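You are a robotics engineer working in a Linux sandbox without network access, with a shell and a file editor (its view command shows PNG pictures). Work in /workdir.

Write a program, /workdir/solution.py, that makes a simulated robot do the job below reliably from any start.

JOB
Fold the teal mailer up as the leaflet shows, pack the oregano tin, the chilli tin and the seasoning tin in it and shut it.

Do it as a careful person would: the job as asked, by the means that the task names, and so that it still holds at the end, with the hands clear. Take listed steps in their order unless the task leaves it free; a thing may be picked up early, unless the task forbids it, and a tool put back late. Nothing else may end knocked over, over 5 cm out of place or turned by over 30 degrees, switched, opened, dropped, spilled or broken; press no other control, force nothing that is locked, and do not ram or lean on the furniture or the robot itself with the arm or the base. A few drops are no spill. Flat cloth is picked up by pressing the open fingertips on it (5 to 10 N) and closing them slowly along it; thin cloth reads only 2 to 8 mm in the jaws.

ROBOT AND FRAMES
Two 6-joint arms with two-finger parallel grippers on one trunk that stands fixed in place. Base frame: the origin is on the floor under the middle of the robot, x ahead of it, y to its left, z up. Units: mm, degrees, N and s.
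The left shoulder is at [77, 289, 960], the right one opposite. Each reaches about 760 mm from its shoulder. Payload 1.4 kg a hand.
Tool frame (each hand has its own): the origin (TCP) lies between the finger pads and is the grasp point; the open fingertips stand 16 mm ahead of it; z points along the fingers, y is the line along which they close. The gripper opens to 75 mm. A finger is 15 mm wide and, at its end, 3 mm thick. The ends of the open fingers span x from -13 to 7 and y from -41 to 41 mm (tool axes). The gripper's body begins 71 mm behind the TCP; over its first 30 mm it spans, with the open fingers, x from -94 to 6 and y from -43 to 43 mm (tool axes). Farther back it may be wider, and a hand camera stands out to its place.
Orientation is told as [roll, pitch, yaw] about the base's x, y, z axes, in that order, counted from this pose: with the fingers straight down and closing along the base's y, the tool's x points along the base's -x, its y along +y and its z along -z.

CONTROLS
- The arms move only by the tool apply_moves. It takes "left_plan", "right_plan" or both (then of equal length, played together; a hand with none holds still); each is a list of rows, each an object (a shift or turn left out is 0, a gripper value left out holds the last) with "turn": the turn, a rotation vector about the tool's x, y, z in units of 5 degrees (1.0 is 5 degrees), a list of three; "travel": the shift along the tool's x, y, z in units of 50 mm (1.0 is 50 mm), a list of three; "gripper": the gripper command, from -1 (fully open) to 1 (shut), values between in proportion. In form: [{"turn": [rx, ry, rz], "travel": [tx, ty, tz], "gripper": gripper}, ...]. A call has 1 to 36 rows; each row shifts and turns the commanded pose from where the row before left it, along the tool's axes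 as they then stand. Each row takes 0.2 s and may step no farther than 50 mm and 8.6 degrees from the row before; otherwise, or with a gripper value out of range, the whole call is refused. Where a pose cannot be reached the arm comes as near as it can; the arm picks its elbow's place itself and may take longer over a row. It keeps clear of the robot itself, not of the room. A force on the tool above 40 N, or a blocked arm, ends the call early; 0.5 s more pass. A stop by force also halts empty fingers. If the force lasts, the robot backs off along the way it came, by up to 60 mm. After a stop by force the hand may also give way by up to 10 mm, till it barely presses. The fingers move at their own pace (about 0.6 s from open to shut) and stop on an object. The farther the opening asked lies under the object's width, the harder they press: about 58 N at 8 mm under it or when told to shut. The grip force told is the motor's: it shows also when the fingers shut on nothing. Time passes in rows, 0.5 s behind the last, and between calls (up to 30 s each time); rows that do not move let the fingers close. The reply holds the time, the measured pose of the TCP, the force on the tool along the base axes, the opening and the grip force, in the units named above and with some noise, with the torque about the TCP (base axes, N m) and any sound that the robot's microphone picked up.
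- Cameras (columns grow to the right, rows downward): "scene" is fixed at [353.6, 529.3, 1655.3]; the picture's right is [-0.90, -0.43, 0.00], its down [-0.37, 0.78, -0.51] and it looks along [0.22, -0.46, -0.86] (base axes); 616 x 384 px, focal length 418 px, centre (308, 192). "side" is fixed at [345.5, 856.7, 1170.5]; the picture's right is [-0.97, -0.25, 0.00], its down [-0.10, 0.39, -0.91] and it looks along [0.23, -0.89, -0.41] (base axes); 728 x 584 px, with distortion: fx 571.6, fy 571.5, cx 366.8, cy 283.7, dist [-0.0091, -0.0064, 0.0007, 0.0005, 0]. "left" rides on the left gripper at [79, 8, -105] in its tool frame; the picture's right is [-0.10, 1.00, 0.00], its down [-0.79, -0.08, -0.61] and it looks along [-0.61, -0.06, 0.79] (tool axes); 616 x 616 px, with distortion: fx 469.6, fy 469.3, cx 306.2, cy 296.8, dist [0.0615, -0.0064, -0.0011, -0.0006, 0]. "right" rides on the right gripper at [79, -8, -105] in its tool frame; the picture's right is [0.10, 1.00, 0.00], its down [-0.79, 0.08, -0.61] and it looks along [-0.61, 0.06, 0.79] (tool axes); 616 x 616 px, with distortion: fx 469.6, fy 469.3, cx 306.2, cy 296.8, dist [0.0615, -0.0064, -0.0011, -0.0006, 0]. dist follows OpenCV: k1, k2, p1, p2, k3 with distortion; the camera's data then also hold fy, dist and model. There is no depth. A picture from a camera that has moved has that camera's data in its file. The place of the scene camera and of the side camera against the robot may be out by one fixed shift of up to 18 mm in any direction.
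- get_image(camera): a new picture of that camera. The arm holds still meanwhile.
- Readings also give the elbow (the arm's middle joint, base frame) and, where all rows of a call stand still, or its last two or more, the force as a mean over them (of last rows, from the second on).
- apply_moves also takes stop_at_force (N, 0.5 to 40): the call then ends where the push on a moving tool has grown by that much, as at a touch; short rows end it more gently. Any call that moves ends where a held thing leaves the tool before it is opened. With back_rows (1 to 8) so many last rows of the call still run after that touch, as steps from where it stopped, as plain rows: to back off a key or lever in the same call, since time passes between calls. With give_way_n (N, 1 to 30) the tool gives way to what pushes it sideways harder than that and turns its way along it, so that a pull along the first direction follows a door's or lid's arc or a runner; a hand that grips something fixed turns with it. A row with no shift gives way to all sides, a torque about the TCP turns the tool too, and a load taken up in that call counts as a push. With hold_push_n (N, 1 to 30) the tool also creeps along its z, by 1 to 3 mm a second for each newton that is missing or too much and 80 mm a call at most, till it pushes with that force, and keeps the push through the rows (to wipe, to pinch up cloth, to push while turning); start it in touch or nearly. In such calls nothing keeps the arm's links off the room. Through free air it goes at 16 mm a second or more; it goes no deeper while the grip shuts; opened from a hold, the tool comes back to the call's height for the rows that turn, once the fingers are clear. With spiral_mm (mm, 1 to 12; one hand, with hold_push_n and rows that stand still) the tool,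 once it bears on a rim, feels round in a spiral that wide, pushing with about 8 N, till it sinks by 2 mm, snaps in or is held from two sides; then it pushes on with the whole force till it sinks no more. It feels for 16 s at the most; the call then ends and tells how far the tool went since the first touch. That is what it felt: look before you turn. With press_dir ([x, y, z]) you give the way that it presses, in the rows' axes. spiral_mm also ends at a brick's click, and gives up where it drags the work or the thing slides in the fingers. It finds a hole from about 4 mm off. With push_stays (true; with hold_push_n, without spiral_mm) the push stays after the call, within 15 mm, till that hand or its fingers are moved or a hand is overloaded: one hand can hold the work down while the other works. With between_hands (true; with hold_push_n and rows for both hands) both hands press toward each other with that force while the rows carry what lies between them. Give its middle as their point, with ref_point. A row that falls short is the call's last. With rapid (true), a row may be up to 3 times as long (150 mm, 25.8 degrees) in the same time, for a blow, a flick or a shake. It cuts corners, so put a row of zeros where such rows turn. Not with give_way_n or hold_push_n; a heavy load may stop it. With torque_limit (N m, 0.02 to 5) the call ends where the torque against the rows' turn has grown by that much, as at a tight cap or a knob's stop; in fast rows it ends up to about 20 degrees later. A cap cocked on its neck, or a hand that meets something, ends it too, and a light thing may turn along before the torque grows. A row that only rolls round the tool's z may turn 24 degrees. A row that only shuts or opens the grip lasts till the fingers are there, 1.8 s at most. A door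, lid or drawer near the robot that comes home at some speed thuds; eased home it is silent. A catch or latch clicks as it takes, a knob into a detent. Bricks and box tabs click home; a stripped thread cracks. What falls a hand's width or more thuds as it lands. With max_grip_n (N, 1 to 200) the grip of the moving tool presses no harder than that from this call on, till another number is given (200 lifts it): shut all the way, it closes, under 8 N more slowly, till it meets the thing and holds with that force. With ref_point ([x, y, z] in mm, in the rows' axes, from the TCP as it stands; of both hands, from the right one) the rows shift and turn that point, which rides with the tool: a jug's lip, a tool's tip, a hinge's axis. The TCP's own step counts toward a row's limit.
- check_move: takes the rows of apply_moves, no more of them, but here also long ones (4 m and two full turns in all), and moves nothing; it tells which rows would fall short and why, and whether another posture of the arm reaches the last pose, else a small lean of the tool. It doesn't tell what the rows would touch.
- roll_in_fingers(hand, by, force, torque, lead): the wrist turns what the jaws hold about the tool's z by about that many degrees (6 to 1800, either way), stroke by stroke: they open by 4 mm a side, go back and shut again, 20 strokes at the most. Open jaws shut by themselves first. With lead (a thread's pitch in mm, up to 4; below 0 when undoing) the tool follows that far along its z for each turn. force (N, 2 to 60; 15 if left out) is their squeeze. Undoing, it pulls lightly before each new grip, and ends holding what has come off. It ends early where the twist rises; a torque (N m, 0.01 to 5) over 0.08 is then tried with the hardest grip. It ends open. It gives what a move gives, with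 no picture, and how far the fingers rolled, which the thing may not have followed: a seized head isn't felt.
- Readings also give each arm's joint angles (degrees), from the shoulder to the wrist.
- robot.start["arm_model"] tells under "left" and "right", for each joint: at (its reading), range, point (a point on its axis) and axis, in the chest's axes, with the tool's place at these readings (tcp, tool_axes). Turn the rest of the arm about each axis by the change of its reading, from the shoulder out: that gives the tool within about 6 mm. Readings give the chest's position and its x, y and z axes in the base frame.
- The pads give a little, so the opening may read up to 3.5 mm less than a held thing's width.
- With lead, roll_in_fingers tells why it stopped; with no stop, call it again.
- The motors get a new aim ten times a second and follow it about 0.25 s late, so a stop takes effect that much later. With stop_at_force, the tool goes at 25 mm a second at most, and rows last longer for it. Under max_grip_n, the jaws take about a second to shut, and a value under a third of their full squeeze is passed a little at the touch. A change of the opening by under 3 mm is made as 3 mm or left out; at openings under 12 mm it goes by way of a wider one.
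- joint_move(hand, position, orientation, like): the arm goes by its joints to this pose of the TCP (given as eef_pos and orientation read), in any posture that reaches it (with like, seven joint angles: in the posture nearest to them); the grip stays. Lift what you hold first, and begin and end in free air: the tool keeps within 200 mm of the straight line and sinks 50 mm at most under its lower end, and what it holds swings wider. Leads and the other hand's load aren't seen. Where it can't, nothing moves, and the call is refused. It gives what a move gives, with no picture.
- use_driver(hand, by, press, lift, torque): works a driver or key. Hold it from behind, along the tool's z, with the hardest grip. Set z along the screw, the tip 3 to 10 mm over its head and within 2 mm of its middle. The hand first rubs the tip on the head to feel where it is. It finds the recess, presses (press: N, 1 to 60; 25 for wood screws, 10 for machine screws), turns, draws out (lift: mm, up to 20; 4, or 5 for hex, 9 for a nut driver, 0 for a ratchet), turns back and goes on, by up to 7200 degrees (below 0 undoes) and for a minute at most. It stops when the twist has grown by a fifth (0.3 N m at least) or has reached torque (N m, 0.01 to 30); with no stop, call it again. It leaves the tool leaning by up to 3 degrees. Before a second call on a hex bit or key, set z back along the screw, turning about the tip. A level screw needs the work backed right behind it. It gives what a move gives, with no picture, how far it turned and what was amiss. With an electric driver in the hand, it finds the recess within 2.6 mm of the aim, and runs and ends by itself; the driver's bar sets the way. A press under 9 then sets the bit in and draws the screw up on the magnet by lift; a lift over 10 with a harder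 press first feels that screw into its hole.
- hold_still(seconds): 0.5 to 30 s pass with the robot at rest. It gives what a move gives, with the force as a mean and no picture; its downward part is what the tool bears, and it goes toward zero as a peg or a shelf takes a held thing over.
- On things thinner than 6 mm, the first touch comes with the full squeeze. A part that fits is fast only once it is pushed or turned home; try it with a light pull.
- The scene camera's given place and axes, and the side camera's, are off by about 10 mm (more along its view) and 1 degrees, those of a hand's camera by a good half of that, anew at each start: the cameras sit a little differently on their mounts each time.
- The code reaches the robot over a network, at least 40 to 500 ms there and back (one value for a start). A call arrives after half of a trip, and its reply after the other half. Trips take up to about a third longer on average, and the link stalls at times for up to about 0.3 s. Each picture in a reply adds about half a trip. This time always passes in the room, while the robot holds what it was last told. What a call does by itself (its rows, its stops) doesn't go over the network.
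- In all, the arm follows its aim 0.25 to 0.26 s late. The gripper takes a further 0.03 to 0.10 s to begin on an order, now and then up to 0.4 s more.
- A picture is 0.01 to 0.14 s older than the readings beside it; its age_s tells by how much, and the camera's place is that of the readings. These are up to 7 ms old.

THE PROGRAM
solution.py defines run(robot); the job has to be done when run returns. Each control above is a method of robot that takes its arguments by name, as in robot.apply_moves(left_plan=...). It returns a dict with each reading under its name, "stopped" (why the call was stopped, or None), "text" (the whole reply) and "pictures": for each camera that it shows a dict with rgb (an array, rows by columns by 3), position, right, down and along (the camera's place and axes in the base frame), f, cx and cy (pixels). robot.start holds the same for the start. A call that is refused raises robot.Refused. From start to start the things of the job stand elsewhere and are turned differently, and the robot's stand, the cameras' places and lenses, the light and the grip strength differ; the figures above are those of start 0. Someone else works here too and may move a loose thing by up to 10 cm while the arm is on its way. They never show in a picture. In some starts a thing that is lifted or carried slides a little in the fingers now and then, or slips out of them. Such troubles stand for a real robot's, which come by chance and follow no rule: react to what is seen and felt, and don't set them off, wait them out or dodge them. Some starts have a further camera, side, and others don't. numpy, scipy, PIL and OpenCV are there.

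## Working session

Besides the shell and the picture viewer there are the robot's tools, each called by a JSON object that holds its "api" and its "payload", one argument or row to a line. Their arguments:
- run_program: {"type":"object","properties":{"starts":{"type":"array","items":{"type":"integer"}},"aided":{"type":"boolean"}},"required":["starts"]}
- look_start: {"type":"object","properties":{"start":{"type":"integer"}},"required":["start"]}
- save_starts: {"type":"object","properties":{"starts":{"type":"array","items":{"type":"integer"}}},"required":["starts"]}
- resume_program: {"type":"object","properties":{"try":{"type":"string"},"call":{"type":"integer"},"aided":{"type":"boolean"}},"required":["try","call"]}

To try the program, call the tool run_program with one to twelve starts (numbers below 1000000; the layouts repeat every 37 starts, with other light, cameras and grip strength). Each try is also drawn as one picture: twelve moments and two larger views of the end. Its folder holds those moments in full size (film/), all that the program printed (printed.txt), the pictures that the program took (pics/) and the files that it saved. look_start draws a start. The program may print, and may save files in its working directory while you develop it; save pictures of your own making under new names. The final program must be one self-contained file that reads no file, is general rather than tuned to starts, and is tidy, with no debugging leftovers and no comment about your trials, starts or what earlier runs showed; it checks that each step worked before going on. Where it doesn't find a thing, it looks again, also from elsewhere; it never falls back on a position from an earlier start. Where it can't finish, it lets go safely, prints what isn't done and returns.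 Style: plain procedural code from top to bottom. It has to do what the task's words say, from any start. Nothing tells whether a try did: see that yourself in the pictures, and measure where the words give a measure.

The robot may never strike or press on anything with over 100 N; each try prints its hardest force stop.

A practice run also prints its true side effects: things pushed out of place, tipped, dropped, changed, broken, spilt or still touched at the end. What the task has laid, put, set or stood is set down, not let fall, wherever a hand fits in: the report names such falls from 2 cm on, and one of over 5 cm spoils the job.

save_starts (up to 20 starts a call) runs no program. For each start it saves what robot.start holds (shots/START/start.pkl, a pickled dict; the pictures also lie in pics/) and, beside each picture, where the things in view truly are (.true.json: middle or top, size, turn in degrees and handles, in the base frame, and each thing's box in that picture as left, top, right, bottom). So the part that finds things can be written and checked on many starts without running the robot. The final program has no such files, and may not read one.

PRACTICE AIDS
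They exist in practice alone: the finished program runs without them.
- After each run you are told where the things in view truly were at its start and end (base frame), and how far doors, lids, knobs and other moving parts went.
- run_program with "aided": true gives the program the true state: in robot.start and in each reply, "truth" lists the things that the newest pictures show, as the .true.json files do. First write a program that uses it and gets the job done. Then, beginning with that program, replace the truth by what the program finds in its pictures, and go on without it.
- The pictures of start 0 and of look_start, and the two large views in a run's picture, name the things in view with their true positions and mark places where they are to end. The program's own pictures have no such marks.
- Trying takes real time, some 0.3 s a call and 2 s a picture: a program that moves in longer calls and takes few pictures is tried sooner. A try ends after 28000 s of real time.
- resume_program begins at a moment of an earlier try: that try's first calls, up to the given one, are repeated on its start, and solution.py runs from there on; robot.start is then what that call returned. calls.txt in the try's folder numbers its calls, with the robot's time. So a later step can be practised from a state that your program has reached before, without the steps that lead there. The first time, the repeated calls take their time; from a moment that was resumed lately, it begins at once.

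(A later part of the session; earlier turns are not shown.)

{"api": "run_program", "payload": {
  "starts": [31,32,33,34,35,36,1,7,10,23],
  "aided": true
}}

```text
start 31: the program ran to its end; ended at 1663 s after 705 calls; force stops 0; side effects: none; picture: runs/066_start31/film.png
truly, at the start (base frame, mm): teal mailer middle [333.0, 223.0, 741.0], turned -105.0 degrees; oregano tin middle [374.0, -300.0, 753.0], turned -54.0 degrees; teal mailer inside top [337.0, 222.0, 743.0], turned -105.0 degrees; chilli tin middle [443.0, -262.0, 753.0], turned -71.0 degrees; seasoning tin middle [511.0, -225.0, 753.0], turned -57.0 degrees; teal mailer right outer wall middle [300.0, 97.0, 741.0], turned to -0.0 degrees (shut 90.0, open 0.0); narrow packing tray middle [443.0, -262.0, 745.0], turned -61.0 degrees; teal mailer right wall top middle [291.0, 63.0, 741.0], turned to 0.0 degrees (shut 90.0, open 0.0); teal mailer right back ear middle [389.0, 83.0, 741.0], turned to 0.0 degrees (shut 90.0, open 0.0); teal mailer right front ear middle [216.0, 128.0, 741.0], turned to -0.0 degrees (shut 90.0, open 0.0); teal mailer right inner wall middle [283.0, 30.0, 741.0], turned to 0.0 degrees (shut 90.0, open 0.0); teal mailer back wall middle [421.0, 200.0, 741.0], turned to -0.0 degrees (shut 90.0, open 0.0); teal mailer front wall middle [246.0, 246.0, 741.0], turned to 0.0 degrees (shut 90.0, open 0.0); teal mailer right lid wing middle [479.0, 70.0, 741.0], turned to 0.0 degrees (shut 90.0, open 0.0); teal mailer lid middle [507.0, 177.0, 741.0], turned to -0.0 degrees (shut 90.0, open 0.0); teal mailer left outer wall middle [366.0, 348.0, 741.0], turned to -0.0 degrees (shut 90.0, open 0.0)
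truly, at the end (base frame, mm): teal mailer middle [420.0, 76.0, 741.0], turned -67.0 degrees; oregano tin middle [415.0, 125.0, 752.0], turned -60.0 degrees; teal mailer inside top [424.0, 77.0, 743.0], turned -67.0 degrees; chilli tin middle [449.0, 38.0, 752.0], turned -54.0 degrees; seasoning tin middle [400.0, 66.0, 752.0], turned -46.0 degrees; narrow packing tray middle [443.0, -262.0, 745.0], turned -61.0 degrees; letter p block middle [482.0, 683.0, 753.0], turned -98.0 degrees; letter r block middle [544.0, 655.0, 753.0], turned -176.0 degrees; teal mailer left wall top middle [382.0, 163.0, 805.0], turned to 86.8 degrees (shut 90.0, open 0.0); teal mailer left outer wall middle [381.0, 166.0, 773.0], turned to 89.6 degrees (shut 90.0, open 0.0); teal mailer left back ear middle [412.0, 176.0, 771.0], turned to 89.5 degrees (shut 90.0, open 0.0); letter z block middle [482.0, 747.0, 753.0], turned -170.0 degrees; teal mailer left inner wall middle [384.0, 160.0, 774.0], turned to 92.5 degrees (shut 90.0, open 0.0); teal mailer left lid wing middle [386.0, 156.0, 779.0], turned to 89.1 degrees (shut 90.0, open 0.0); teal mailer left front ear middle [352.0, 150.0, 772.0], turned to 89.5 degrees (shut 90.0, open 0.0); letter a block middle [544.0, 715.0, 753.0], turned 168.0 degrees
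truly, parts that move: teal mailer right outer wall turns from 90 (shut) to 0 (open) degrees: -0 at the start, -0 to 90.6 on the way, 89.6 at the end; teal mailer right wall top turns from 90 (shut) to 0 (open) degrees: 0 at the start, 0 to 89.2 on the way, 80.1 at the end; teal mailer right back ear turns from 90 (shut) to 0 (open) degrees: 0 at the start, -7.1 to 145.9 on the way, 89.5 at the end; teal mailer right front ear turns from 90 (shut) to 0 (open) degrees: -0 at the start, -28.3 to 163.7 on the way, 89.5 at the end; teal mailer right inner wall turns from 90 (shut) to 0 (open) degrees: 0 at the start, 0 to 111.7 on the way, 99.1 at the end; teal mailer back wall turns from 90 (shut) to 0 (open) degrees: -0 at the start, -0 to 142.8 on the way, 91.2 at the end; teal mailer front wall turns from 90 (shut) to 0 (open) degrees: 0 at the start, -0.1 to 147.1 on the way, 89.2 at the end; teal mailer right lid wing turns from 90 (shut) to 0 (open) degrees: 0 at the start, 0 to 150.6 on the way, 89.1 at the end
The mailer is folded, packed and shut.
M[420  76 741] y-67 t0 back~91 beL=90 beR~90 feL=90 feR~90 front~89 inL=92 inR~99 lid~91 outL=90 outR~90 topL=87 topR~80 tuck~88 wL=89 wR~89

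start 32: the program ran to its end; ended at 1510 s after 650 calls; force stops 0; side effects: none; picture: runs/066_start32/film.png
truly, at the start (base frame, mm): teal mailer middle [476.0, 210.0, 741.0], turned -94.0 degrees; oregano tin middle [530.0, -89.0, 753.0], turned -153.0 degrees; teal mailer inside top [480.0, 210.0, 743.0], turned -94.0 degrees; chilli tin middle [558.0, -162.0, 753.0], turned -170.0 degrees; seasoning tin middle [585.0, -235.0, 753.0], turned -156.0 degrees; teal mailer front wall middle [386.0, 217.0, 741.0], turned to 0.0 degrees (shut 90.0, open 0.0); teal mailer right front ear middle [377.0, 96.0, 741.0], turned to -0.0 degrees (shut 90.0, open 0.0); teal mailer right outer wall middle [466.0, 81.0, 741.0], turned to -0.0 degrees (shut 90.0, open 0.0); teal mailer right wall top middle [463.0, 46.0, 741.0], turned to 0.0 degrees (shut 90.0, open 0.0); teal mailer left front ear middle [396.0, 338.0, 741.0], turned to -0.0 degrees (shut 90.0, open 0.0); teal mailer right inner wall middle [460.0, 12.0, 741.0], turned to 0.0 degrees (shut 90.0, open 0.0); teal mailer back wall middle [566.0, 203.0, 741.0], turned to -0.0 degrees (shut 90.0, open 0.0); teal mailer right back ear middle [555.0, 83.0, 741.0], turned to 0.0 degrees (shut 90.0, open 0.0); teal mailer left outer wall middle [485.0, 340.0, 741.0], turned to -0.0 degrees (shut 90.0, open 0.0); teal mailer left wall top middle [488.0, 375.0, 741.0], turned to 0.0 degrees (shut 90.0, open 0.0); teal mailer left back ear middle [574.0, 324.0, 741.0], turned to 0.0 degrees (shut 90.0, open 0.0)
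truly, at the end (base frame, mm): teal mailer middle [418.0, 85.0, 741.0], turned -74.0 degrees; oregano tin middle [418.0, 132.0, 752.0], turned 150.0 degrees; teal mailer inside top [421.0, 86.0, 743.0], turned -74.0 degrees; chilli tin middle [443.0, 47.0, 752.0], turned -173.0 degrees; seasoning tin middle [398.0, 78.0, 752.0], turned -146.0 degrees; teal mailer left wall top middle [392.0, 177.0, 805.0], turned to 82.0 degrees (shut 90.0, open 0.0); teal mailer left outer wall middle [391.0, 180.0, 773.0], turned to 89.6 degrees (shut 90.0, open 0.0); teal mailer left back ear middle [423.0, 185.0, 771.0], turned to 89.5 degrees (shut 90.0, open 0.0); teal mailer left front ear middle [360.0, 168.0, 772.0], turned to 89.5 degrees (shut 90.0, open 0.0); teal mailer left inner wall middle [393.0, 173.0, 774.0], turned to 97.3 degrees (shut 90.0, open 0.0); teal mailer left lid wing middle [395.0, 169.0, 779.0], turned to 89.2 degrees (shut 90.0, open 0.0); narrow packing tray middle [559.0, -166.0, 745.0], turned -160.0 degrees; teal mailer lid middle [418.0, 85.0, 802.0], turned to 91.2 degrees (shut 90.0, open 0.0); teal mailer right front ear middle [411.0, -16.0, 772.0], turned to 89.5 degrees (shut 90.0, open 0.0); teal mailer right wall top middle [443.0, -7.0, 805.0], turned to 84.8 degrees (shut 90.0, open 0.0); teal mailer back wall middle [474.0, 101.0, 773.0], turned to 91.1 degrees (shut 90.0, open 0.0)
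truly, parts that move: teal mailer front wall turns from 90 (shut) to 0 (open) degrees: 0 at the start, 0 to 146.2 on the way, 89.3 at the end; teal mailer right front ear turns from 90 (shut) to 0 (open) degrees: -0 at the start, -27.4 to 155.1 on the way, 89.5 at the end; teal mailer right outer wall turns from 90 (shut) to 0 (open) degrees: -0 at the start, -0 to 90.5 on the way, 89.6 at the end; teal mailer right wall top turns from 90 (shut) to 0 (open) degrees: 0 at the start, 0 to 95.4 on the way, 84.8 at the end; teal mailer left front ear turns from 90 (shut) to 0 (open) degrees: -0 at the start, -27.4 to 157.5 on the way, 89.5 at the end; teal mailer right inner wall turns from 90 (shut) to 0 (open) degrees: 0 at the start, 0 to 111 on the way, 94.5 at the end; teal mailer back wall turns from 90 (shut) to 0 (open) degrees: -0 at the start, -0 to 142.9 on the way, 91.1 at the end; teal mailer right back ear turns from 90 (shut) to 0 (open) degrees: 0 at the start, -18.4 to 145.7 on the way, 89.5 at the end
The mailer is folded, packed and shut.
M[418  85 741] y-74 t0 back=91 beL=90 beR~90 feL=90 feR=90 front~89 inL=97 inR~94 lid=91 outL=90 outR~90 topL=82 topR=85 tuck~88 wL=89 wR~89

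start 33: the program ran to its end; ended at 2106 s after 1093 calls; force stops 0; side effects: none; picture: runs/066_start33/film.png
truly, at the start (base frame, mm): teal mailer middle [398.0, 148.0, 741.0], turned -82.0 degrees; oregano tin middle [619.0, -107.0, 753.0], turned -161.0 degrees; teal mailer inside top [402.0, 148.0, 743.0], turned -82.0 degrees; chilli tin middle [635.0, -184.0, 753.0], turned -178.0 degrees; seasoning tin middle [650.0, -260.0, 753.0], turned -164.0 degrees; teal mailer front wall middle [308.0, 136.0, 741.0], turned to 0.0 degrees (shut 90.0, open 0.0); teal mailer right front ear middle [326.0, 16.0, 741.0], turned to -0.0 degrees (shut 90.0, open 0.0); teal mailer right outer wall middle [415.0, 19.0, 741.0], turned to -0.0 degrees (shut 90.0, open 0.0); teal mailer right wall top middle [420.0, -16.0, 741.0], turned to 0.0 degrees (shut 90.0, open 0.0); teal mailer left front ear middle [293.0, 256.0, 741.0], turned to -0.0 degrees (shut 90.0, open 0.0); teal mailer right inner wall middle [425.0, -50.0, 741.0], turned to 0.0 degrees (shut 90.0, open 0.0); teal mailer left outer wall middle [380.0, 276.0, 741.0], turned to -0.0 degrees (shut 90.0, open 0.0); teal mailer back wall middle [488.0, 160.0, 741.0], turned to -0.0 degrees (shut 90.0, open 0.0); teal mailer right back ear middle [502.0, 40.0, 741.0], turned to 0.0 degrees (shut 90.0, open 0.0); teal mailer left wall top middle [376.0, 311.0, 741.0], turned to 0.0 degrees (shut 90.0, open 0.0); teal mailer left back ear middle [470.0, 280.0, 741.0], turned to 0.0 degrees (shut 90.0, open 0.0)
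truly, at the end (base frame, mm): teal mailer middle [414.0, 160.0, 741.0], turned -94.0 degrees; oregano tin middle [619.0, -107.0, 753.0], turned -161.0 degrees; teal mailer inside top [418.0, 160.0, 743.0], turned -94.0 degrees; chilli tin middle [635.0, -184.0, 753.0], turned -178.0 degrees; seasoning tin middle [650.0, -260.0, 753.0], turned -164.0 degrees; teal mailer left front ear middle [356.0, 285.0, 771.0], turned to -13.1 degrees (shut 90.0, open 0.0); teal mailer left inner wall middle [428.0, 359.0, 742.0], turned to -0.0 degrees (shut 90.0, open 0.0); teal mailer left wall top middle [425.0, 325.0, 742.0], turned to -0.0 degrees (shut 90.0, open 0.0); teal mailer left outer wall middle [423.0, 290.0, 742.0], turned to 0.5 degrees (shut 90.0, open 0.0); teal mailer left lid wing middle [531.0, 263.0, 851.0], turned to -0.0 degrees (shut 90.0, open 0.0); teal mailer left back ear middle [497.0, 276.0, 767.0], turned to -7.8 degrees (shut 90.0, open 0.0); teal mailer front wall middle [354.0, 164.0, 773.0], turned to 87.9 degrees (shut 90.0, open 0.0); teal mailer lid middle [524.0, 153.0, 851.0], turned to 0.9 degrees (shut 90.0, open 0.0); teal mailer back wall middle [486.0, 155.0, 770.0], turned to 64.5 degrees (shut 90.0, open 0.0); teal mailer tuck flap middle [559.0, 150.0, 928.0], turned to -0.9 degrees (shut 90.0, open 0.0); letter p block middle [582.0, 733.0, 753.0], turned -98.0 degrees
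truly, parts that move: teal mailer front wall turns from 90 (shut) to 0 (open) degrees: 0 at the start, 0 to 146.8 on the way, 87.9 at the end; teal mailer right front ear turns from 90 (shut) to 0 (open) degrees: -0 at the start, -27.9 to 146.5 on the way, 85.9 at the end; teal mailer right outer wall turns from 90 (shut) to 0 (open) degrees: -0 at the start, -0 to 90.5 on the way, 61.7 at the end; teal mailer right wall top turns from 90 (shut) to 0 (open) degrees: 0 at the start, 0 to 60.5 on the way, 19 at the end; teal mailer left front ear turns from 90 (shut) to 0 (open) degrees: -0 at the start, -27.9 to -0 on the way, -13.1 at the end; teal mailer right inner wall turns from 90 (shut) to 0 (open) degrees: 0 at the start, 0 to 123.3 on the way, 73.7 at the end; teal mailer left outer wall turns from 90 (shut) to 0 (open) degrees: -0 at the start, -0 to 0.9 on the way, 0.5 at the end; teal mailer back wall turns from 90 (shut) to 0 (open) degrees: -0 at the start, -0 to 144.7 on the way, 64.5 at the end
Setback in rolling the right side wall over its ears: the right side wall does not lock.
Setback in rolling the right side wall over its ears: the right side wall does not lock.
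Setback in rolling the right side wall over its ears: the right side wall does not lock.
Setback in rolling the right side wall over its ears: the right side wall does not lock.
Not done: rolling the right side wall over its ears, rolling the left side wall over its ears, packing the tins, folding in the right wing of the lid, folding in the left wing of the lid, bending the tuck flap, shutting the lid.
M[414 160 741] y-94 t0 back=64 beL=-8 beR~85 feL=-13 feR~86 front=88 inR~74 outR~62 topR~19 wR~45

start 34: the program ran to its end; ended at 646 s after 307 calls; force stops 0; side effects: none; picture: runs/066_start34/film.png
truly, at the start (base frame, mm): teal mailer middle [375.0, 304.0, 741.0], turned -106.0 degrees; oregano tin middle [444.0, -50.0, 753.0], turned -145.0 degrees; teal mailer inside top [379.0, 302.0, 743.0], turned -106.0 degrees; chilli tin middle [481.0, -118.0, 753.0], turned -162.0 degrees; seasoning tin middle [518.0, -187.0, 753.0], turned -148.0 degrees; teal mailer right front ear middle [256.0, 211.0, 741.0], turned to -0.0 degrees (shut 90.0, open 0.0); teal mailer front wall middle [288.0, 328.0, 741.0], turned to 0.0 degrees (shut 90.0, open 0.0); teal mailer right outer wall middle [340.0, 178.0, 741.0], turned to -0.0 degrees (shut 90.0, open 0.0); teal mailer right wall top middle [330.0, 145.0, 741.0], turned to 0.0 degrees (shut 90.0, open 0.0); teal mailer right inner wall middle [321.0, 112.0, 741.0], turned to 0.0 degrees (shut 90.0, open 0.0); teal mailer right back ear middle [428.0, 163.0, 741.0], turned to 0.0 degrees (shut 90.0, open 0.0); teal mailer back wall middle [462.0, 279.0, 741.0], turned to -0.0 degrees (shut 90.0, open 0.0); teal mailer left front ear middle [322.0, 444.0, 741.0], turned to -0.0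 degrees (shut 90.0, open 0.0); teal mailer left outer wall middle [410.0, 429.0, 741.0], turned to -0.0 degrees (shut 90.0, open 0.0); teal mailer right lid wing middle [518.0, 148.0, 741.0], turned to 0.0 degrees (shut 90.0, open 0.0); teal mailer left back ear middle [494.0, 396.0, 741.0], turned to 0.0 degrees (shut 90.0, open 0.0)
truly, at the end (base frame, mm): teal mailer middle [357.0, 158.0, 742.0], turned -9.0 degrees; oregano tin middle [444.0, -50.0, 753.0], turned -145.0 degrees; teal mailer inside top [357.0, 162.0, 743.0], turned -9.0 degrees; chilli tin middle [481.0, -118.0, 753.0], turned -162.0 degrees; seasoning tin middle [518.0, -187.0, 753.0], turned -148.0 degrees; teal mailer tuck flap middle [399.0, 420.0, 742.0], turned to 0.0 degrees (shut 90.0, open 0.0); teal mailer left lid wing middle [277.0, 354.0, 742.0], turned to 0.0 degrees (shut 90.0, open 0.0); teal mailer lid middle [385.0, 335.0, 741.0], turned to 0.0 degrees (shut 90.0, open 0.0); teal mailer left back ear middle [251.0, 266.0, 742.0], turned to 0.0 degrees (shut 90.0, open 0.0); teal mailer back wall middle [371.0, 248.0, 742.0], turned to -0.0 degrees (shut 90.0, open 0.0); teal mailer right lid wing middle [494.0, 318.0, 742.0], turned to 0.0 degrees (shut 90.0, open 0.0); teal mailer left outer wall middle [228.0, 179.0, 741.0], turned to -0.0 degrees (shut 90.0, open 0.0); teal mailer right back ear middle [491.0, 227.0, 742.0], turned to 0.0 degrees (shut 90.0, open 0.0); teal mailer left wall top middle [194.0, 185.0, 741.0], turned to -0.0 degrees (shut 90.0, open 0.0); teal mailer left inner wall middle [160.0, 190.0, 741.0], turned to -0.0 degrees (shut 90.0, open 0.0); narrow packing tray middle [481.0, -118.0, 745.0], turned -152.0 degrees
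truly, parts that move: teal mailer right front ear turns from 90 (shut) to 0 (open) degrees: -0 at the start, -0 to -0 on the way, 0 at the end; teal mailer front wall turns from 90 (shut) to 0 (open) degrees: 0 at the start, 0 to 0 on the way, 0 at the end; teal mailer right outer wall turns from 90 (shut) to 0 (open) degrees: -0 at the start, -0 to -0 on the way, 0 at the end; teal mailer right wall top turns from 90 (shut) to 0 (open) degrees: 0 at the start, 0 to 0 on the way, -0 at the end; teal mailer right inner wall turns from 90 (shut) to 0 (open) degrees: 0 at the start, 0 to 0 on the way, 0 at the end; teal mailer right back ear turns from 90 (shut) to 0 (open) degrees: 0 at the start, 0 to 0 on the way, 0 at the end; teal mailer back wall turns from 90 (shut) to 0 (open) degrees: -0 at the start, -0 to -0 on the way, -0 at the end; teal mailer left front ear turns from 90 (shut) to 0 (open) degrees: -0 at the start, -0 to -0 on the way, 0 at the end
Setback in raising the back wall: the lid does not lift off the table.
Setback in raising the back wall: the lid does not lift off the table.
Setback in raising the back wall: the lid does not lift off the table.
Setback in raising the back wall: the lid does not lift off the table.
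Not done: raising the back wall, raising the front wall, rolling the right side wall over its ears, rolling the left side wall over its ears, packing the tins, folding in the right wing of the lid, folding in the left wing of the lid, bending the tuck flap, shutting the lid.
M[357 158 742] y-9 t0

start 35: the program ran to its end; ended at 1651 s after 639 calls; force stops 0; side effects: none; picture: runs/066_start35/film.png
truly, at the start (base frame, mm): teal mailer middle [360.0, 177.0, 741.0], turned -49.0 degrees; oregano tin middle [360.0, -117.0, 753.0], turned -119.0 degrees; teal mailer inside top [363.0, 180.0, 743.0], turned -49.0 degrees; chilli tin middle [423.0, -163.0, 753.0], turned -136.0 degrees; seasoning tin middle [486.0, -209.0, 753.0], turned -122.0 degrees; teal mailer front wall middle [292.0, 118.0, 741.0], turned to 0.0 degrees (shut 90.0, open 0.0); teal mailer right front ear middle [372.0, 27.0, 741.0], turned to -0.0 degrees (shut 90.0, open 0.0); teal mailer right outer wall middle [445.0, 79.0, 741.0], turned to -0.0 degrees (shut 90.0, open 0.0); teal mailer left front ear middle [214.0, 210.0, 741.0], turned to -0.0 degrees (shut 90.0, open 0.0); narrow packing tray middle [423.0, -163.0, 745.0], turned -126.0 degrees; teal mailer right wall top middle [468.0, 53.0, 741.0], turned to 0.0 degrees (shut 90.0, open 0.0); teal mailer left outer wall middle [275.0, 276.0, 741.0], turned to -0.0 degrees (shut 90.0, open 0.0); teal mailer back wall middle [429.0, 237.0, 741.0], turned to -0.0 degrees (shut 90.0, open 0.0); teal mailer right inner wall middle [491.0, 27.0, 741.0], turned to 0.0 degrees (shut 90.0, open 0.0); teal mailer right back ear middle [507.0, 144.0, 741.0], turned to 0.0 degrees (shut 90.0, open 0.0); teal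 mailer left wall top middle [252.0, 302.0, 741.0], turned to 0.0 degrees (shut 90.0, open 0.0)
truly, at the end (base frame, mm): teal mailer middle [393.0, 104.0, 741.0], turned -74.0 degrees; oregano tin middle [392.0, 151.0, 752.0], turned -131.0 degrees; teal mailer inside top [397.0, 105.0, 743.0], turned -74.0 degrees; chilli tin middle [419.0, 67.0, 752.0], turned -137.0 degrees; seasoning tin middle [372.0, 98.0, 752.0], turned -116.0 degrees; teal mailer left wall top middle [366.0, 195.0, 805.0], turned to 85.9 degrees (shut 90.0, open 0.0); teal mailer left outer wall middle [365.0, 199.0, 773.0], turned to 89.6 degrees (shut 90.0, open 0.0); narrow packing tray middle [422.0, -161.0, 745.0], turned -125.0 degrees; teal mailer left back ear middle [397.0, 204.0, 771.0], turned to 89.5 degrees (shut 90.0, open 0.0); teal mailer left inner wall middle [367.0, 192.0, 774.0], turned to 93.4 degrees (shut 90.0, open 0.0); teal mailer left front ear middle [334.0, 186.0, 772.0], turned to 89.5 degrees (shut 90.0, open 0.0); teal mailer left lid wing middle [369.0, 188.0, 779.0], turned to 90.4 degrees (shut 90.0, open 0.0); teal mailer lid middle [393.0, 104.0, 802.0], turned to 91.3 degrees (shut 90.0, open 0.0); teal mailer back wall middle [449.0, 120.0, 773.0], turned to 91.0 degrees (shut 90.0, open 0.0); letter p block middle [532.0, 783.0, 753.0], turned -98.0 degrees; teal mailer tuck flap middle [339.0, 88.0, 772.0], turned to 88.3 degrees (shut 90.0, open 0.0)
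truly, parts that move: teal mailer front wall turns from 90 (shut) to 0 (open) degrees: 0 at the start, 0 to 146.9 on the way, 89.3 at the end; teal mailer right front ear turns from 90 (shut) to 0 (open) degrees: -0 at the start, -27.9 to 153.9 on the way, 89.5 at the end; teal mailer right outer wall turns from 90 (shut) to 0 (open) degrees: -0 at the start, -0 to 90.5 on the way, 89.6 at the end; teal mailer left front ear turns from 90 (shut) to 0 (open) degrees: -0 at the start, -27.9 to 160.4 on the way, 89.5 at the end; teal mailer right wall top turns from 90 (shut) to 0 (open) degrees: 0 at the start, 0 to 98.6 on the way, 85.5 at the end; teal mailer left outer wall turns from 90 (shut) to 0 (open) degrees: -0 at the start, -0 to 90.4 on the way, 89.6 at the end; teal mailer back wall turns from 90 (shut) to 0 (open) degrees: -0 at the start, -0 to 145.1 on the way, 91 at the end; teal mailer right inner wall turns from 90 (shut) to 0 (open) degrees: 0 at the start, 0 to 110.7 on the way, 93.9 at the end
The mailer is folded, packed and shut.
M[393 104 741] y-74 t0 back=91 beL=90 beR~90 feL=90 feR~90 front~89 inL=93 inR~94 lid=91 outL=90 outR~90 topL=86 topR~86 tuck=88 wL=90 wR~89

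start 36: the program ran to its end; ended at 1586 s after 711 calls; force stops 0; side effects: none; picture: runs/066_start36/film.png
truly, at the start (base frame, mm): teal mailer middle [449.0, 128.0, 741.0], turned -55.0 degrees; oregano tin middle [586.0, -144.0, 753.0], turned 150.0 degrees; teal mailer inside top [452.0, 130.0, 743.0], turned -55.0 degrees; chilli tin middle [539.0, -206.0, 753.0], turned 133.0 degrees; seasoning tin middle [492.0, -268.0, 753.0], turned 147.0 degrees; teal mailer left front ear middle [307.0, 177.0, 741.0], turned to -0.0 degrees (shut 90.0, open 0.0); teal mailer front wall middle [375.0, 76.0, 741.0], turned to 0.0 degrees (shut 90.0, open 0.0); teal mailer left outer wall middle [375.0, 235.0, 741.0], turned to -0.0 degrees (shut 90.0, open 0.0); teal mailer left wall top middle [355.0, 263.0, 741.0], turned to 0.0 degrees (shut 90.0, open 0.0); teal mailer left inner wall middle [336.0, 292.0, 741.0], turned to 0.0 degrees (shut 90.0, open 0.0); teal mailer right front ear middle [445.0, -23.0, 741.0], turned to -0.0 degrees (shut 90.0, open 0.0); teal mailer left back ear middle [454.0, 278.0, 741.0], turned to 0.0 degrees (shut 90.0, open 0.0); teal mailer back wall middle [524.0, 179.0, 741.0], turned to -0.0 degrees (shut 90.0, open 0.0); teal mailer right outer wall middle [523.0, 21.0, 741.0], turned to -0.0 degrees (shut 90.0, open 0.0); teal mailer right wall top middle [543.0, -8.0, 741.0], turned to 0.0 degrees (shut 90.0, open 0.0); teal mailer right back ear middle [591.0, 79.0, 741.0], turned to 0.0 degrees (shut 90.0, open 0.0)
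truly, at the end (base frame, mm): teal mailer middle [407.0, 66.0, 741.0], turned -76.0 degrees; oregano tin middle [404.0, 115.0, 752.0], turned 146.0 degrees; teal mailer inside top [411.0, 67.0, 743.0], turned -76.0 degrees; chilli tin middle [429.0, 27.0, 752.0], turned 134.0 degrees; seasoning tin middle [386.0, 60.0, 752.0], turned 156.0 degrees; narrow packing tray middle [539.0, -207.0, 745.0], turned 143.0 degrees; teal mailer left wall top middle [385.0, 158.0, 805.0], turned to 84.9 degrees (shut 90.0, open 0.0); teal mailer left outer wall middle [384.0, 161.0, 773.0], turned to 89.6 degrees (shut 90.0, open 0.0); teal mailer left front ear middle [353.0, 150.0, 772.0], turned to 89.5 degrees (shut 90.0, open 0.0); teal mailer left back ear middle [416.0, 166.0, 771.0], turned to 89.5 degrees (shut 90.0, open 0.0); teal mailer left inner wall middle [386.0, 154.0, 774.0], turned to 94.4 degrees (shut 90.0, open 0.0); teal mailer left lid wing middle [387.0, 150.0, 779.0], turned to 89.6 degrees (shut 90.0, open 0.0); teal mailer right front ear middle [398.0, -35.0, 772.0], turned to 89.5 degrees (shut 90.0, open 0.0); teal mailer right wall top middle [430.0, -27.0, 805.0], turned to 84.4 degrees (shut 90.0, open 0.0); teal mailer right outer wall middle [431.0, -30.0, 773.0], turned to 89.6 degrees (shut 90.0, open 0.0); teal mailer right inner wall middle [429.0, -23.0, 774.0], turned to 94.9 degrees (shut 90.0, open 0.0)
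truly, parts that move: teal mailer left front ear turns from 90 (shut) to 0 (open) degrees: -0 at the start, -27.9 to 162.2 on the way, 89.5 at the end; teal mailer front wall turns from 90 (shut) to 0 (open) degrees: 0 at the start, 0 to 146.7 on the way, 89.6 at the end; teal mailer left outer wall turns from 90 (shut) to 0 (open) degrees: -0 at the start, -0 to 90.4 on the way, 89.6 at the end; teal mailer left wall top turns from 90 (shut) to 0 (open) degrees: 0 at the start, 0 to 99.3 on the way, 84.9 at the end; teal mailer left inner wall turns from 90 (shut) to 0 (open) degrees: 0 at the start, 0 to 107.8 on the way, 94.4 at the end; teal mailer right front ear turns from 90 (shut) to 0 (open) degrees: -0 at the start, -27.9 to 159.9 on the way, 89.5 at the end; teal mailer left back ear turns from 90 (shut) to 0 (open) degrees: 0 at the start, -22.6 to 149.9 on the way, 89.5 at the end; teal mailer back wall turns from 90 (shut) to 0 (open) degrees: -0 at the start, -0 to 144.5 on the way, 90.8 at the end
The mailer is folded, packed and shut.
M[407  66 741] y-76 t0 back~91 beL=90 beR~90 feL=90 feR=90 front~90 inL=94 inR=95 lid~92 outL=90 outR=90 topL=85 topR=84 tuck~88 wL=90 wR~89

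start 1: the program ran to its end; ended at 701 s after 270 calls; force stops 1, the hardest at 40 N; side effects: none; picture: runs/066_start1/film.png
truly, at the start (base frame, mm): teal mailer middle [365.0, 45.0, 741.0], turned -31.0 degrees; oregano tin middle [398.0, -200.0, 753.0], turned 156.0 degrees; teal mailer inside top [367.0, 48.0, 743.0], turned -31.0 degrees; chilli tin middle [358.0, -267.0, 753.0], turned 139.0 degrees; seasoning tin middle [318.0, -334.0, 753.0], turned 153.0 degrees; narrow packing tray middle [358.0, -267.0, 745.0], turned 149.0 degrees; teal mailer left front ear middle [215.0, 31.0, 741.0], turned to -0.0 degrees (shut 90.0, open 0.0); teal mailer left outer wall middle [253.0, 112.0, 741.0], turned to -0.0 degrees (shut 90.0, open 0.0); teal mailer left wall top middle [224.0, 130.0, 741.0], turned to -0.0 degrees (shut 90.0, open 0.0); teal mailer front wall middle [318.0, -32.0, 741.0], turned to 0.0 degrees (shut 90.0, open 0.0); teal mailer left inner wall middle [194.0, 148.0, 741.0], turned to -0.0 degrees (shut 90.0, open 0.0); teal mailer left back ear middle [307.0, 184.0, 741.0], turned to 0.0 degrees (shut 90.0, open 0.0); teal mailer back wall middle [412.0, 123.0, 741.0], turned to -0.0 degrees (shut 90.0, open 0.0); teal mailer right front ear middle [422.0, -94.0, 741.0], turned to -0.0 degrees (shut 90.0, open 0.0); teal mailer right outer wall middle [476.0, -22.0, 741.0], turned to -0.0 degrees (shut 90.0, open 0.0); teal mailer left lid wing middle [363.0, 256.0, 741.0], turned to 0.0 degrees (shut 90.0, open 0.0)
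truly, at the end (base frame, mm): teal mailer middle [408.0, 119.0, 797.0], turned -22.0 degrees; oregano tin middle [398.0, -200.0, 753.0], turned 156.0 degrees; teal mailer inside top [409.0, 121.0, 794.0], turned -22.0 degrees; chilli tin middle [358.0, -267.0, 753.0], turned 139.0 degrees; seasoning tin middle [318.0, -334.0, 753.0], turned 153.0 degrees; narrow packing tray middle [358.0, -267.0, 745.0], turned 149.0 degrees; teal mailer left lid wing middle [359.0, 291.0, 749.0], turned to -0.0 degrees (shut 90.0, open 0.0); teal mailer left inner wall middle [224.0, 195.0, 797.0], turned to -0.0 degrees (shut 90.0, open 0.0); teal mailer tuck flap middle [493.0, 327.0, 743.0], turned to 0.8 degrees (shut 90.0, open 0.0); teal mailer left wall top middle [256.0, 182.0, 797.0], turned to -0.0 degrees (shut 90.0, open 0.0); teal mailer left back ear middle [315.0, 212.0, 747.0], turned to -1.1 degrees (shut 90.0, open 0.0); teal mailer left outer wall middle [288.0, 168.0, 797.0], turned to 0.6 degrees (shut 90.0, open 0.0); teal mailer left front ear middle [283.0, 134.0, 880.0], turned to 0.0 degrees (shut 90.0, open 0.0); teal mailer lid middle [461.0, 249.0, 749.0], turned to -15.3 degrees (shut 90.0, open 0.0); teal mailer back wall middle [428.0, 167.0, 748.0], turned to 79.7 degrees (shut 90.0, open 0.0); teal mailer front wall middle [395.0, 88.0, 881.0], turned to -1.5 degrees (shut 90.0, open 0.0)
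truly, parts that move: teal mailer left front ear turns from 90 (shut) to 0 (open) degrees: -0 at the start, -0 to -0 on the way, 0 at the end; teal mailer left outer wall turns from 90 (shut) to 0 (open) degrees: -0 at the start, -0 to 0.6 on the way, 0.6 at the end; teal mailer left wall top turns from 90 (shut) to 0 (open) degrees: -0 at the start, -0 to -0 on the way, -0 at the end; teal mailer front wall turns from 90 (shut) to 0 (open) degrees: 0 at the start, -2.2 to 0.1 on the way, -1.5 at the end; teal mailer left inner wall turns from 90 (shut) to 0 (open) degrees: -0 at the start, -0 to -0 on the way, -0 at the end; teal mailer left back ear turns from 90 (shut) to 0 (open) degrees: 0 at the start, -27.8 to 0 on the way, -1.1 at the end; teal mailer back wall turns from 90 (shut) to 0 (open) degrees: -0 at the start, -0 to 146.3 on the way, 79.7 at the end; teal mailer right front ear turns from 90 (shut) to 0 (open) degrees: -0 at the start, -0 to -0 on the way, 0 at the end
Setback in raising the front wall: the mailer does not look as it should.
Setback in raising the front wall: the mailer does not look as it should.
Setback in raising the front wall: the mailer does not look as it should.
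Setback in raising the front wall: the mailer does not look as it should.
Not done: raising the front wall, rolling the right side wall over its ears, rolling the left side wall over its ears, packing the tins, folding in the right wing of the lid, folding in the left wing of the lid, bending the tuck flap, shutting the lid.
M[408 119 797] y-22 t69 back=80 lid=-15

start 7: the program ran to its end; ended at 1432 s after 643 calls; force stops 0; side effects: none; picture: runs/066_start7/film.png
truly, at the start (base frame, mm): teal mailer middle [470.0, 219.0, 741.0], turned -95.0 degrees; oregano tin middle [489.0, -176.0, 753.0], turned 88.0 degrees; teal mailer inside top [474.0, 218.0, 743.0], turned -95.0 degrees; chilli tin middle [412.0, -164.0, 753.0], turned 71.0 degrees; seasoning tin middle [335.0, -151.0, 753.0], turned 85.0 degrees; teal mailer right front ear middle [370.0, 106.0, 741.0], turned to -0.0 degrees (shut 90.0, open 0.0); teal mailer front wall middle [380.0, 227.0, 741.0], turned to 0.0 degrees (shut 90.0, open 0.0); narrow packing tray middle [412.0, -164.0, 745.0], turned 81.0 degrees; teal mailer right outer wall middle [458.0, 89.0, 741.0], turned to -0.0 degrees (shut 90.0, open 0.0); teal mailer right wall top middle [455.0, 54.0, 741.0], turned to 0.0 degrees (shut 90.0, open 0.0); teal mailer right inner wall middle [452.0, 20.0, 741.0], turned to 0.0 degrees (shut 90.0, open 0.0); teal mailer left front ear middle [392.0, 347.0, 741.0], turned to -0.0 degrees (shut 90.0, open 0.0); teal mailer right back ear middle [548.0, 90.0, 741.0], turned to 0.0 degrees (shut 90.0, open 0.0); teal mailer back wall middle [560.0, 210.0, 741.0], turned to -0.0 degrees (shut 90.0, open 0.0); teal mailer left outer wall middle [481.0, 348.0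, 741.0], turned to -0.0 degrees (shut 90.0, open 0.0); teal mailer left wall top middle [484.0, 383.0, 741.0], turned to 0.0 degrees (shut 90.0, open 0.0)
truly, at the end (base frame, mm): teal mailer middle [399.0, 83.0, 741.0], turned -74.0 degrees; oregano tin middle [402.0, 130.0, 752.0], turned 89.0 degrees; teal mailer inside top [403.0, 84.0, 743.0], turned -74.0 degrees; chilli tin middle [426.0, 45.0, 752.0], turned 63.0 degrees; seasoning tin middle [381.0, 76.0, 752.0], turned 53.0 degrees; narrow packing tray middle [412.0, -164.0, 745.0], turned 81.0 degrees; teal mailer left wall top middle [373.0, 175.0, 805.0], turned to 86.4 degrees (shut 90.0, open 0.0); teal mailer left outer wall middle [373.0, 178.0, 773.0], turned to 89.6 degrees (shut 90.0, open 0.0); teal mailer left back ear middle [404.0, 184.0, 771.0], turned to 89.5 degrees (shut 90.0, open 0.0); teal mailer left inner wall middle [374.0, 171.0, 774.0], turned to 93.0 degrees (shut 90.0, open 0.0); teal mailer left front ear middle [342.0, 166.0, 772.0], turned to 89.5 degrees (shut 90.0, open 0.0); teal mailer left lid wing middle [376.0, 167.0, 779.0], turned to 89.5 degrees (shut 90.0, open 0.0); teal mailer right front ear middle [394.0, -17.0, 772.0], turned to 89.5 degrees (shut 90.0, open 0.0); teal mailer lid middle [400.0, 83.0, 802.0], turned to 91.2 degrees (shut 90.0, open 0.0); teal mailer right wall top middle [425.0, -8.0, 804.0], turned to 91.5 degrees (shut 90.0, open 0.0); teal mailer right outer wall middle [426.0, -11.0, 773.0], turned to 89.6 degrees (shut 90.0, open 0.0)
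truly, parts that move: teal mailer right front ear turns from 90 (shut) to 0 (open) degrees: -0 at the start, -17.9 to 154.7 on the way, 89.5 at the end; teal mailer front wall turns from 90 (shut) to 0 (open) degrees: 0 at the start, 0 to 142.7 on the way, 89.3 at the end; teal mailer right outer wall turns from 90 (shut) to 0 (open) degrees: -0 at the start, -0 to 90.5 on the way, 89.6 at the end; teal mailer right wall top turns from 90 (shut) to 0 (open) degrees: 0 at the start, 0 to 98.7 on the way, 91.5 at the end; teal mailer right inner wall turns from 90 (shut) to 0 (open) degrees: 0 at the start, 0 to 111.1 on the way, 87.9 at the end; teal mailer left front ear turns from 90 (shut) to 0 (open) degrees: -0 at the start, -17.9 to 160.2 on the way, 89.5 at the end; teal mailer right back ear turns from 90 (shut) to 0 (open) degrees: 0 at the start, -10.7 to 144.9 on the way, 89.5 at the end; teal mailer back wall turns from 90 (shut) to 0 (open) degrees: -0 at the start, -0 to 145.4 on the way, 91.1 at the end
The mailer is folded, packed and shut.
M[399  83 741] y-74 t0 back~91 beL=90 beR~90 feL=90 feR=90 front~89 inL=93 inR~88 lid=91 outL=90 outR=90 topL=86 topR=92 tuck~88 wL=90 wR~89

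start 10: the program ran to its end; ended at 1793 s after 659 calls; force stops 0; side effects: none; picture: runs/066_start10/film.png
truly, at the start (base frame, mm): teal mailer middle [346.0, 259.0, 741.0], turned -97.0 degrees; oregano tin middle [500.0, -63.0, 753.0], turned 108.0 degrees; teal mailer inside top [350.0, 259.0, 743.0], turned -97.0 degrees; chilli tin middle [423.0, -77.0, 753.0], turned 91.0 degrees; seasoning tin middle [347.0, -92.0, 753.0], turned 105.0 degrees; teal mailer back wall middle [436.0, 248.0, 741.0], turned to -0.0 degrees (shut 90.0, open 0.0); teal mailer left outer wall middle [362.0, 388.0, 741.0], turned to -0.0 degrees (shut 90.0, open 0.0); teal mailer left back ear middle [450.0, 368.0, 741.0], turned to 0.0 degrees (shut 90.0, open 0.0); teal mailer front wall middle [257.0, 270.0, 741.0], turned to -0.0 degrees (shut 90.0, open 0.0); teal mailer left wall top middle [367.0, 423.0, 741.0], turned to 0.0 degrees (shut 90.0, open 0.0); teal mailer lid middle [524.0, 237.0, 741.0], turned to -0.0 degrees (shut 90.0, open 0.0); teal mailer left front ear middle [273.0, 390.0, 741.0], turned to -0.0 degrees (shut 90.0, open 0.0); teal mailer right back ear middle [420.0, 128.0, 741.0], turned to 0.0 degrees (shut 90.0, open 0.0); teal mailer right outer wall middle [330.0, 130.0, 741.0], turned to -0.0 degrees (shut 90.0, open 0.0); teal mailer left lid wing middle [539.0, 347.0, 741.0], turned to 0.0 degrees (shut 90.0, open 0.0); teal mailer left inner wall middle [371.0, 457.0, 741.0], turned to 0.0 degrees (shut 90.0, open 0.0)
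truly, at the end (base frame, mm): teal mailer middle [423.0, 116.0, 741.0], turned -60.0 degrees; oregano tin middle [413.0, 167.0, 752.0], turned 108.0 degrees; teal mailer inside top [427.0, 118.0, 743.0], turned -60.0 degrees; chilli tin middle [459.0, 84.0, 752.0], turned 90.0 degrees; seasoning tin middle [405.0, 107.0, 752.0], turned 92.0 degrees; teal mailer left wall top middle [376.0, 199.0, 805.0], turned to 89.1 degrees (shut 90.0, open 0.0); teal mailer left back ear middle [404.0, 214.0, 771.0], turned to 89.5 degrees (shut 90.0, open 0.0); teal mailer left outer wall middle [375.0, 202.0, 773.0], turned to 89.6 degrees (shut 90.0, open 0.0); teal mailer left inner wall middle [378.0, 195.0, 774.0], turned to 90.3 degrees (shut 90.0, open 0.0); teal mailer left lid wing middle [381.0, 192.0, 779.0], turned to 89.1 degrees (shut 90.0, open 0.0); teal mailer left front ear middle [348.0, 182.0, 772.0], turned to 89.5 degrees (shut 90.0, open 0.0); narrow packing tray middle [423.0, -77.0, 745.0], turned 101.0 degrees; teal mailer lid middle [424.0, 116.0, 802.0], turned to 91.2 degrees (shut 90.0, open 0.0); teal mailer back wall middle [474.0, 145.0, 773.0], turned to 91.1 degrees (shut 90.0, open 0.0); teal mailer tuck flap middle [374.0, 88.0, 772.0], turned to 88.4 degrees (shut 90.0, open 0.0); teal mailer front wall middle [372.0, 86.0, 773.0], turned to 89.3 degrees (shut 90.0, open 0.0)
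truly, parts that move: teal mailer back wall turns from 90 (shut) to 0 (open) degrees: -0 at the start, -0 to 145.9 on the way, 91.1 at the end; teal mailer left outer wall turns from 90 (shut) to 0 (open) degrees: -0 at the start, -0 to 90.4 on the way, 89.6 at the end; teal mailer left back ear turns from 90 (shut) to 0 (open) degrees: 0 at the start, -26.7 to 149.3 on the way, 89.5 at the end; teal mailer front wall turns from 90 (shut) to 0 (open) degrees: -0 at the start, -0 to 147.2 on the way, 89.3 at the end; teal mailer left wall top turns from 90 (shut) to 0 (open) degrees: 0 at the start, 0 to 99.5 on the way, 89.1 at the end; teal mailer lid turns from 90 (shut) to 0 (open) degrees: -0 at the start, -36.8 to 91.2 on the way, 91.2 at the end; teal mailer left front ear turns from 90 (shut) to 0 (open) degrees: -0 at the start, -28.9 to 154.7 on the way, 89.5 at the end; teal mailer right back ear turns from 90 (shut) to 0 (open) degrees: 0 at the start, -26.7 to 146.4 on the way, 89.5 at the end
The mailer is folded, packed and shut.
M[423 116 741] y-60 t0 back=91 beL=90 beR~90 feL=90 feR~90 front=89 inL=90 inR~90 lid=91 outL=90 outR~90 topL=89 topR~89 tuck=88 wL=89 wR~89

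start 23: the program ran to its end; ended at 715 s after 217 calls; force stops 0; side effects: none; picture: runs/066_start23/film.png
truly, at the start (base frame, mm): teal mailer middle [388.0, 127.0, 741.0], turned 172.0 degrees; oregano tin middle [502.0, -242.0, 753.0], turned 178.0 degrees; teal mailer inside top [387.0, 123.0, 743.0], turned 172.0 degrees; chilli tin middle [490.0, -319.0, 753.0], turned 161.0 degrees; seasoning tin middle [477.0, -396.0, 753.0], turned 175.0 degrees; teal mailer right back ear middle [256.0, 55.0, 741.0], turned to 0.0 degrees (shut 90.0, open 0.0); teal mailer right lid wing middle [254.0, -36.0, 741.0], turned to 0.0 degrees (shut 90.0, open 0.0); teal mailer back wall middle [376.0, 38.0, 741.0], turned to -0.0 degrees (shut 90.0, open 0.0); teal mailer right outer wall middle [259.0, 145.0, 741.0], turned to -0.0 degrees (shut 90.0, open 0.0); teal mailer lid middle [364.0, -50.0, 741.0], turned to -0.0 degrees (shut 90.0, open 0.0); teal mailer tuck flap middle [352.0, -135.0, 741.0], turned to -0.0 degrees (shut 90.0, open 0.0); teal mailer right wall top middle [224.0, 150.0, 741.0], turned to -0.0 degrees (shut 90.0, open 0.0); narrow packing tray middle [490.0, -319.0, 745.0], turned 171.0 degrees; teal mailer right inner wall middle [191.0, 154.0, 741.0], turned to -0.0 degrees (shut 90.0, open 0.0); teal mailer right front ear middle [280.0, 232.0, 741.0], turned to -0.0 degrees (shut 90.0, open 0.0); teal mailer left lid wing middle [473.0, -66.0, 741.0], turned to 0.0 degrees (shut 90.0, open 0.0)
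truly, at the end (base frame, mm): teal mailer middle [411.0, 121.0, 742.0], turned -173.0 degrees; oregano tin middle [502.0, -242.0, 753.0], turned 178.0 degrees; teal mailer inside top [412.0, 117.0, 743.0], turned -173.0 degrees; chilli tin middle [490.0, -319.0, 753.0], turned 161.0 degrees; seasoning tin middle [477.0, -396.0, 753.0], turned 175.0 degrees; narrow packing tray middle [490.0, -319.0, 745.0], turned 171.0 degrees; letter p block middle [532.0, 633.0, 753.0], turned -98.0 degrees; teal mailer right front ear middle [280.0, 195.0, 742.0], turned to 0.0 degrees (shut 90.0, open 0.0); teal mailer front wall middle [400.0, 211.0, 741.0], turned to 0.0 degrees (shut 90.0, open 0.0); teal mailer tuck flap middle [443.0, -142.0, 741.0], turned to 0.0 degrees (shut 90.0, open 0.0); letter z block middle [532.0, 697.0, 753.0], turned -170.0 degrees; letter r block middle [594.0, 605.0, 753.0], turned -176.0 degrees; teal mailer right lid wing middle [323.0, -71.0, 742.0], turned to 0.0 degrees (shut 90.0, open 0.0); teal mailer left front ear middle [521.0, 224.0, 742.0], turned to 0.0 degrees (shut 90.0, open 0.0); letter a block middle [594.0, 665.0, 753.0], turned 168.0 degrees; teal mailer right outer wall middle [282.0, 106.0, 742.0], turned to 0.0 degrees (shut 90.0, open 0.0)
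truly, parts that move: teal mailer right back ear turns from 90 (shut) to 0 (open) degrees: 0 at the start, 0 to 0 on the way, 0 at the end; teal mailer right lid wing turns from 90 (shut) to 0 (open) degrees: 0 at the start, 0 to 0 on the way, 0 at the end; teal mailer back wall turns from 90 (shut) to 0 (open) degrees: -0 at the start, -0 to -0 on the way, -0 at the end; teal mailer right outer wall turns from 90 (shut) to 0 (open) degrees: -0 at the start, -0 to -0 on the way, 0 at the end; teal mailer lid turns from 90 (shut) to 0 (open) degrees: -0 at the start, -0 to -0 on the way, 0 at the end; teal mailer tuck flap turns from 90 (shut) to 0 (open) degrees: -0 at the start, -0 to -0 on the way, 0 at the end; teal mailer right wall top turns from 90 (shut) to 0 (open) degrees: -0 at the start, -0 to -0 on the way, -0 at the end; teal mailer right inner wall turns from 90 (shut) to 0 (open) degrees: -0 at the start, -0 to -0 on the way, -0 at the end
Setback in raising the back wall: the right hand does not get to the mailer.
Setback in raising the back wall: the right hand does not get to the mailer.
Setback in raising the back wall: the right hand does not get to the mailer.
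Setback in raising the back wall: the right hand does not get to the mailer.
Not done: raising the back wall, raising the front wall, rolling the right side wall over its ears, rolling the left side wall over its ears, packing the tins, folding in the right wing of the lid, folding in the left wing of the lid, bending the tuck flap, shutting the lid.
M[411 121 742] y-173 t0
```

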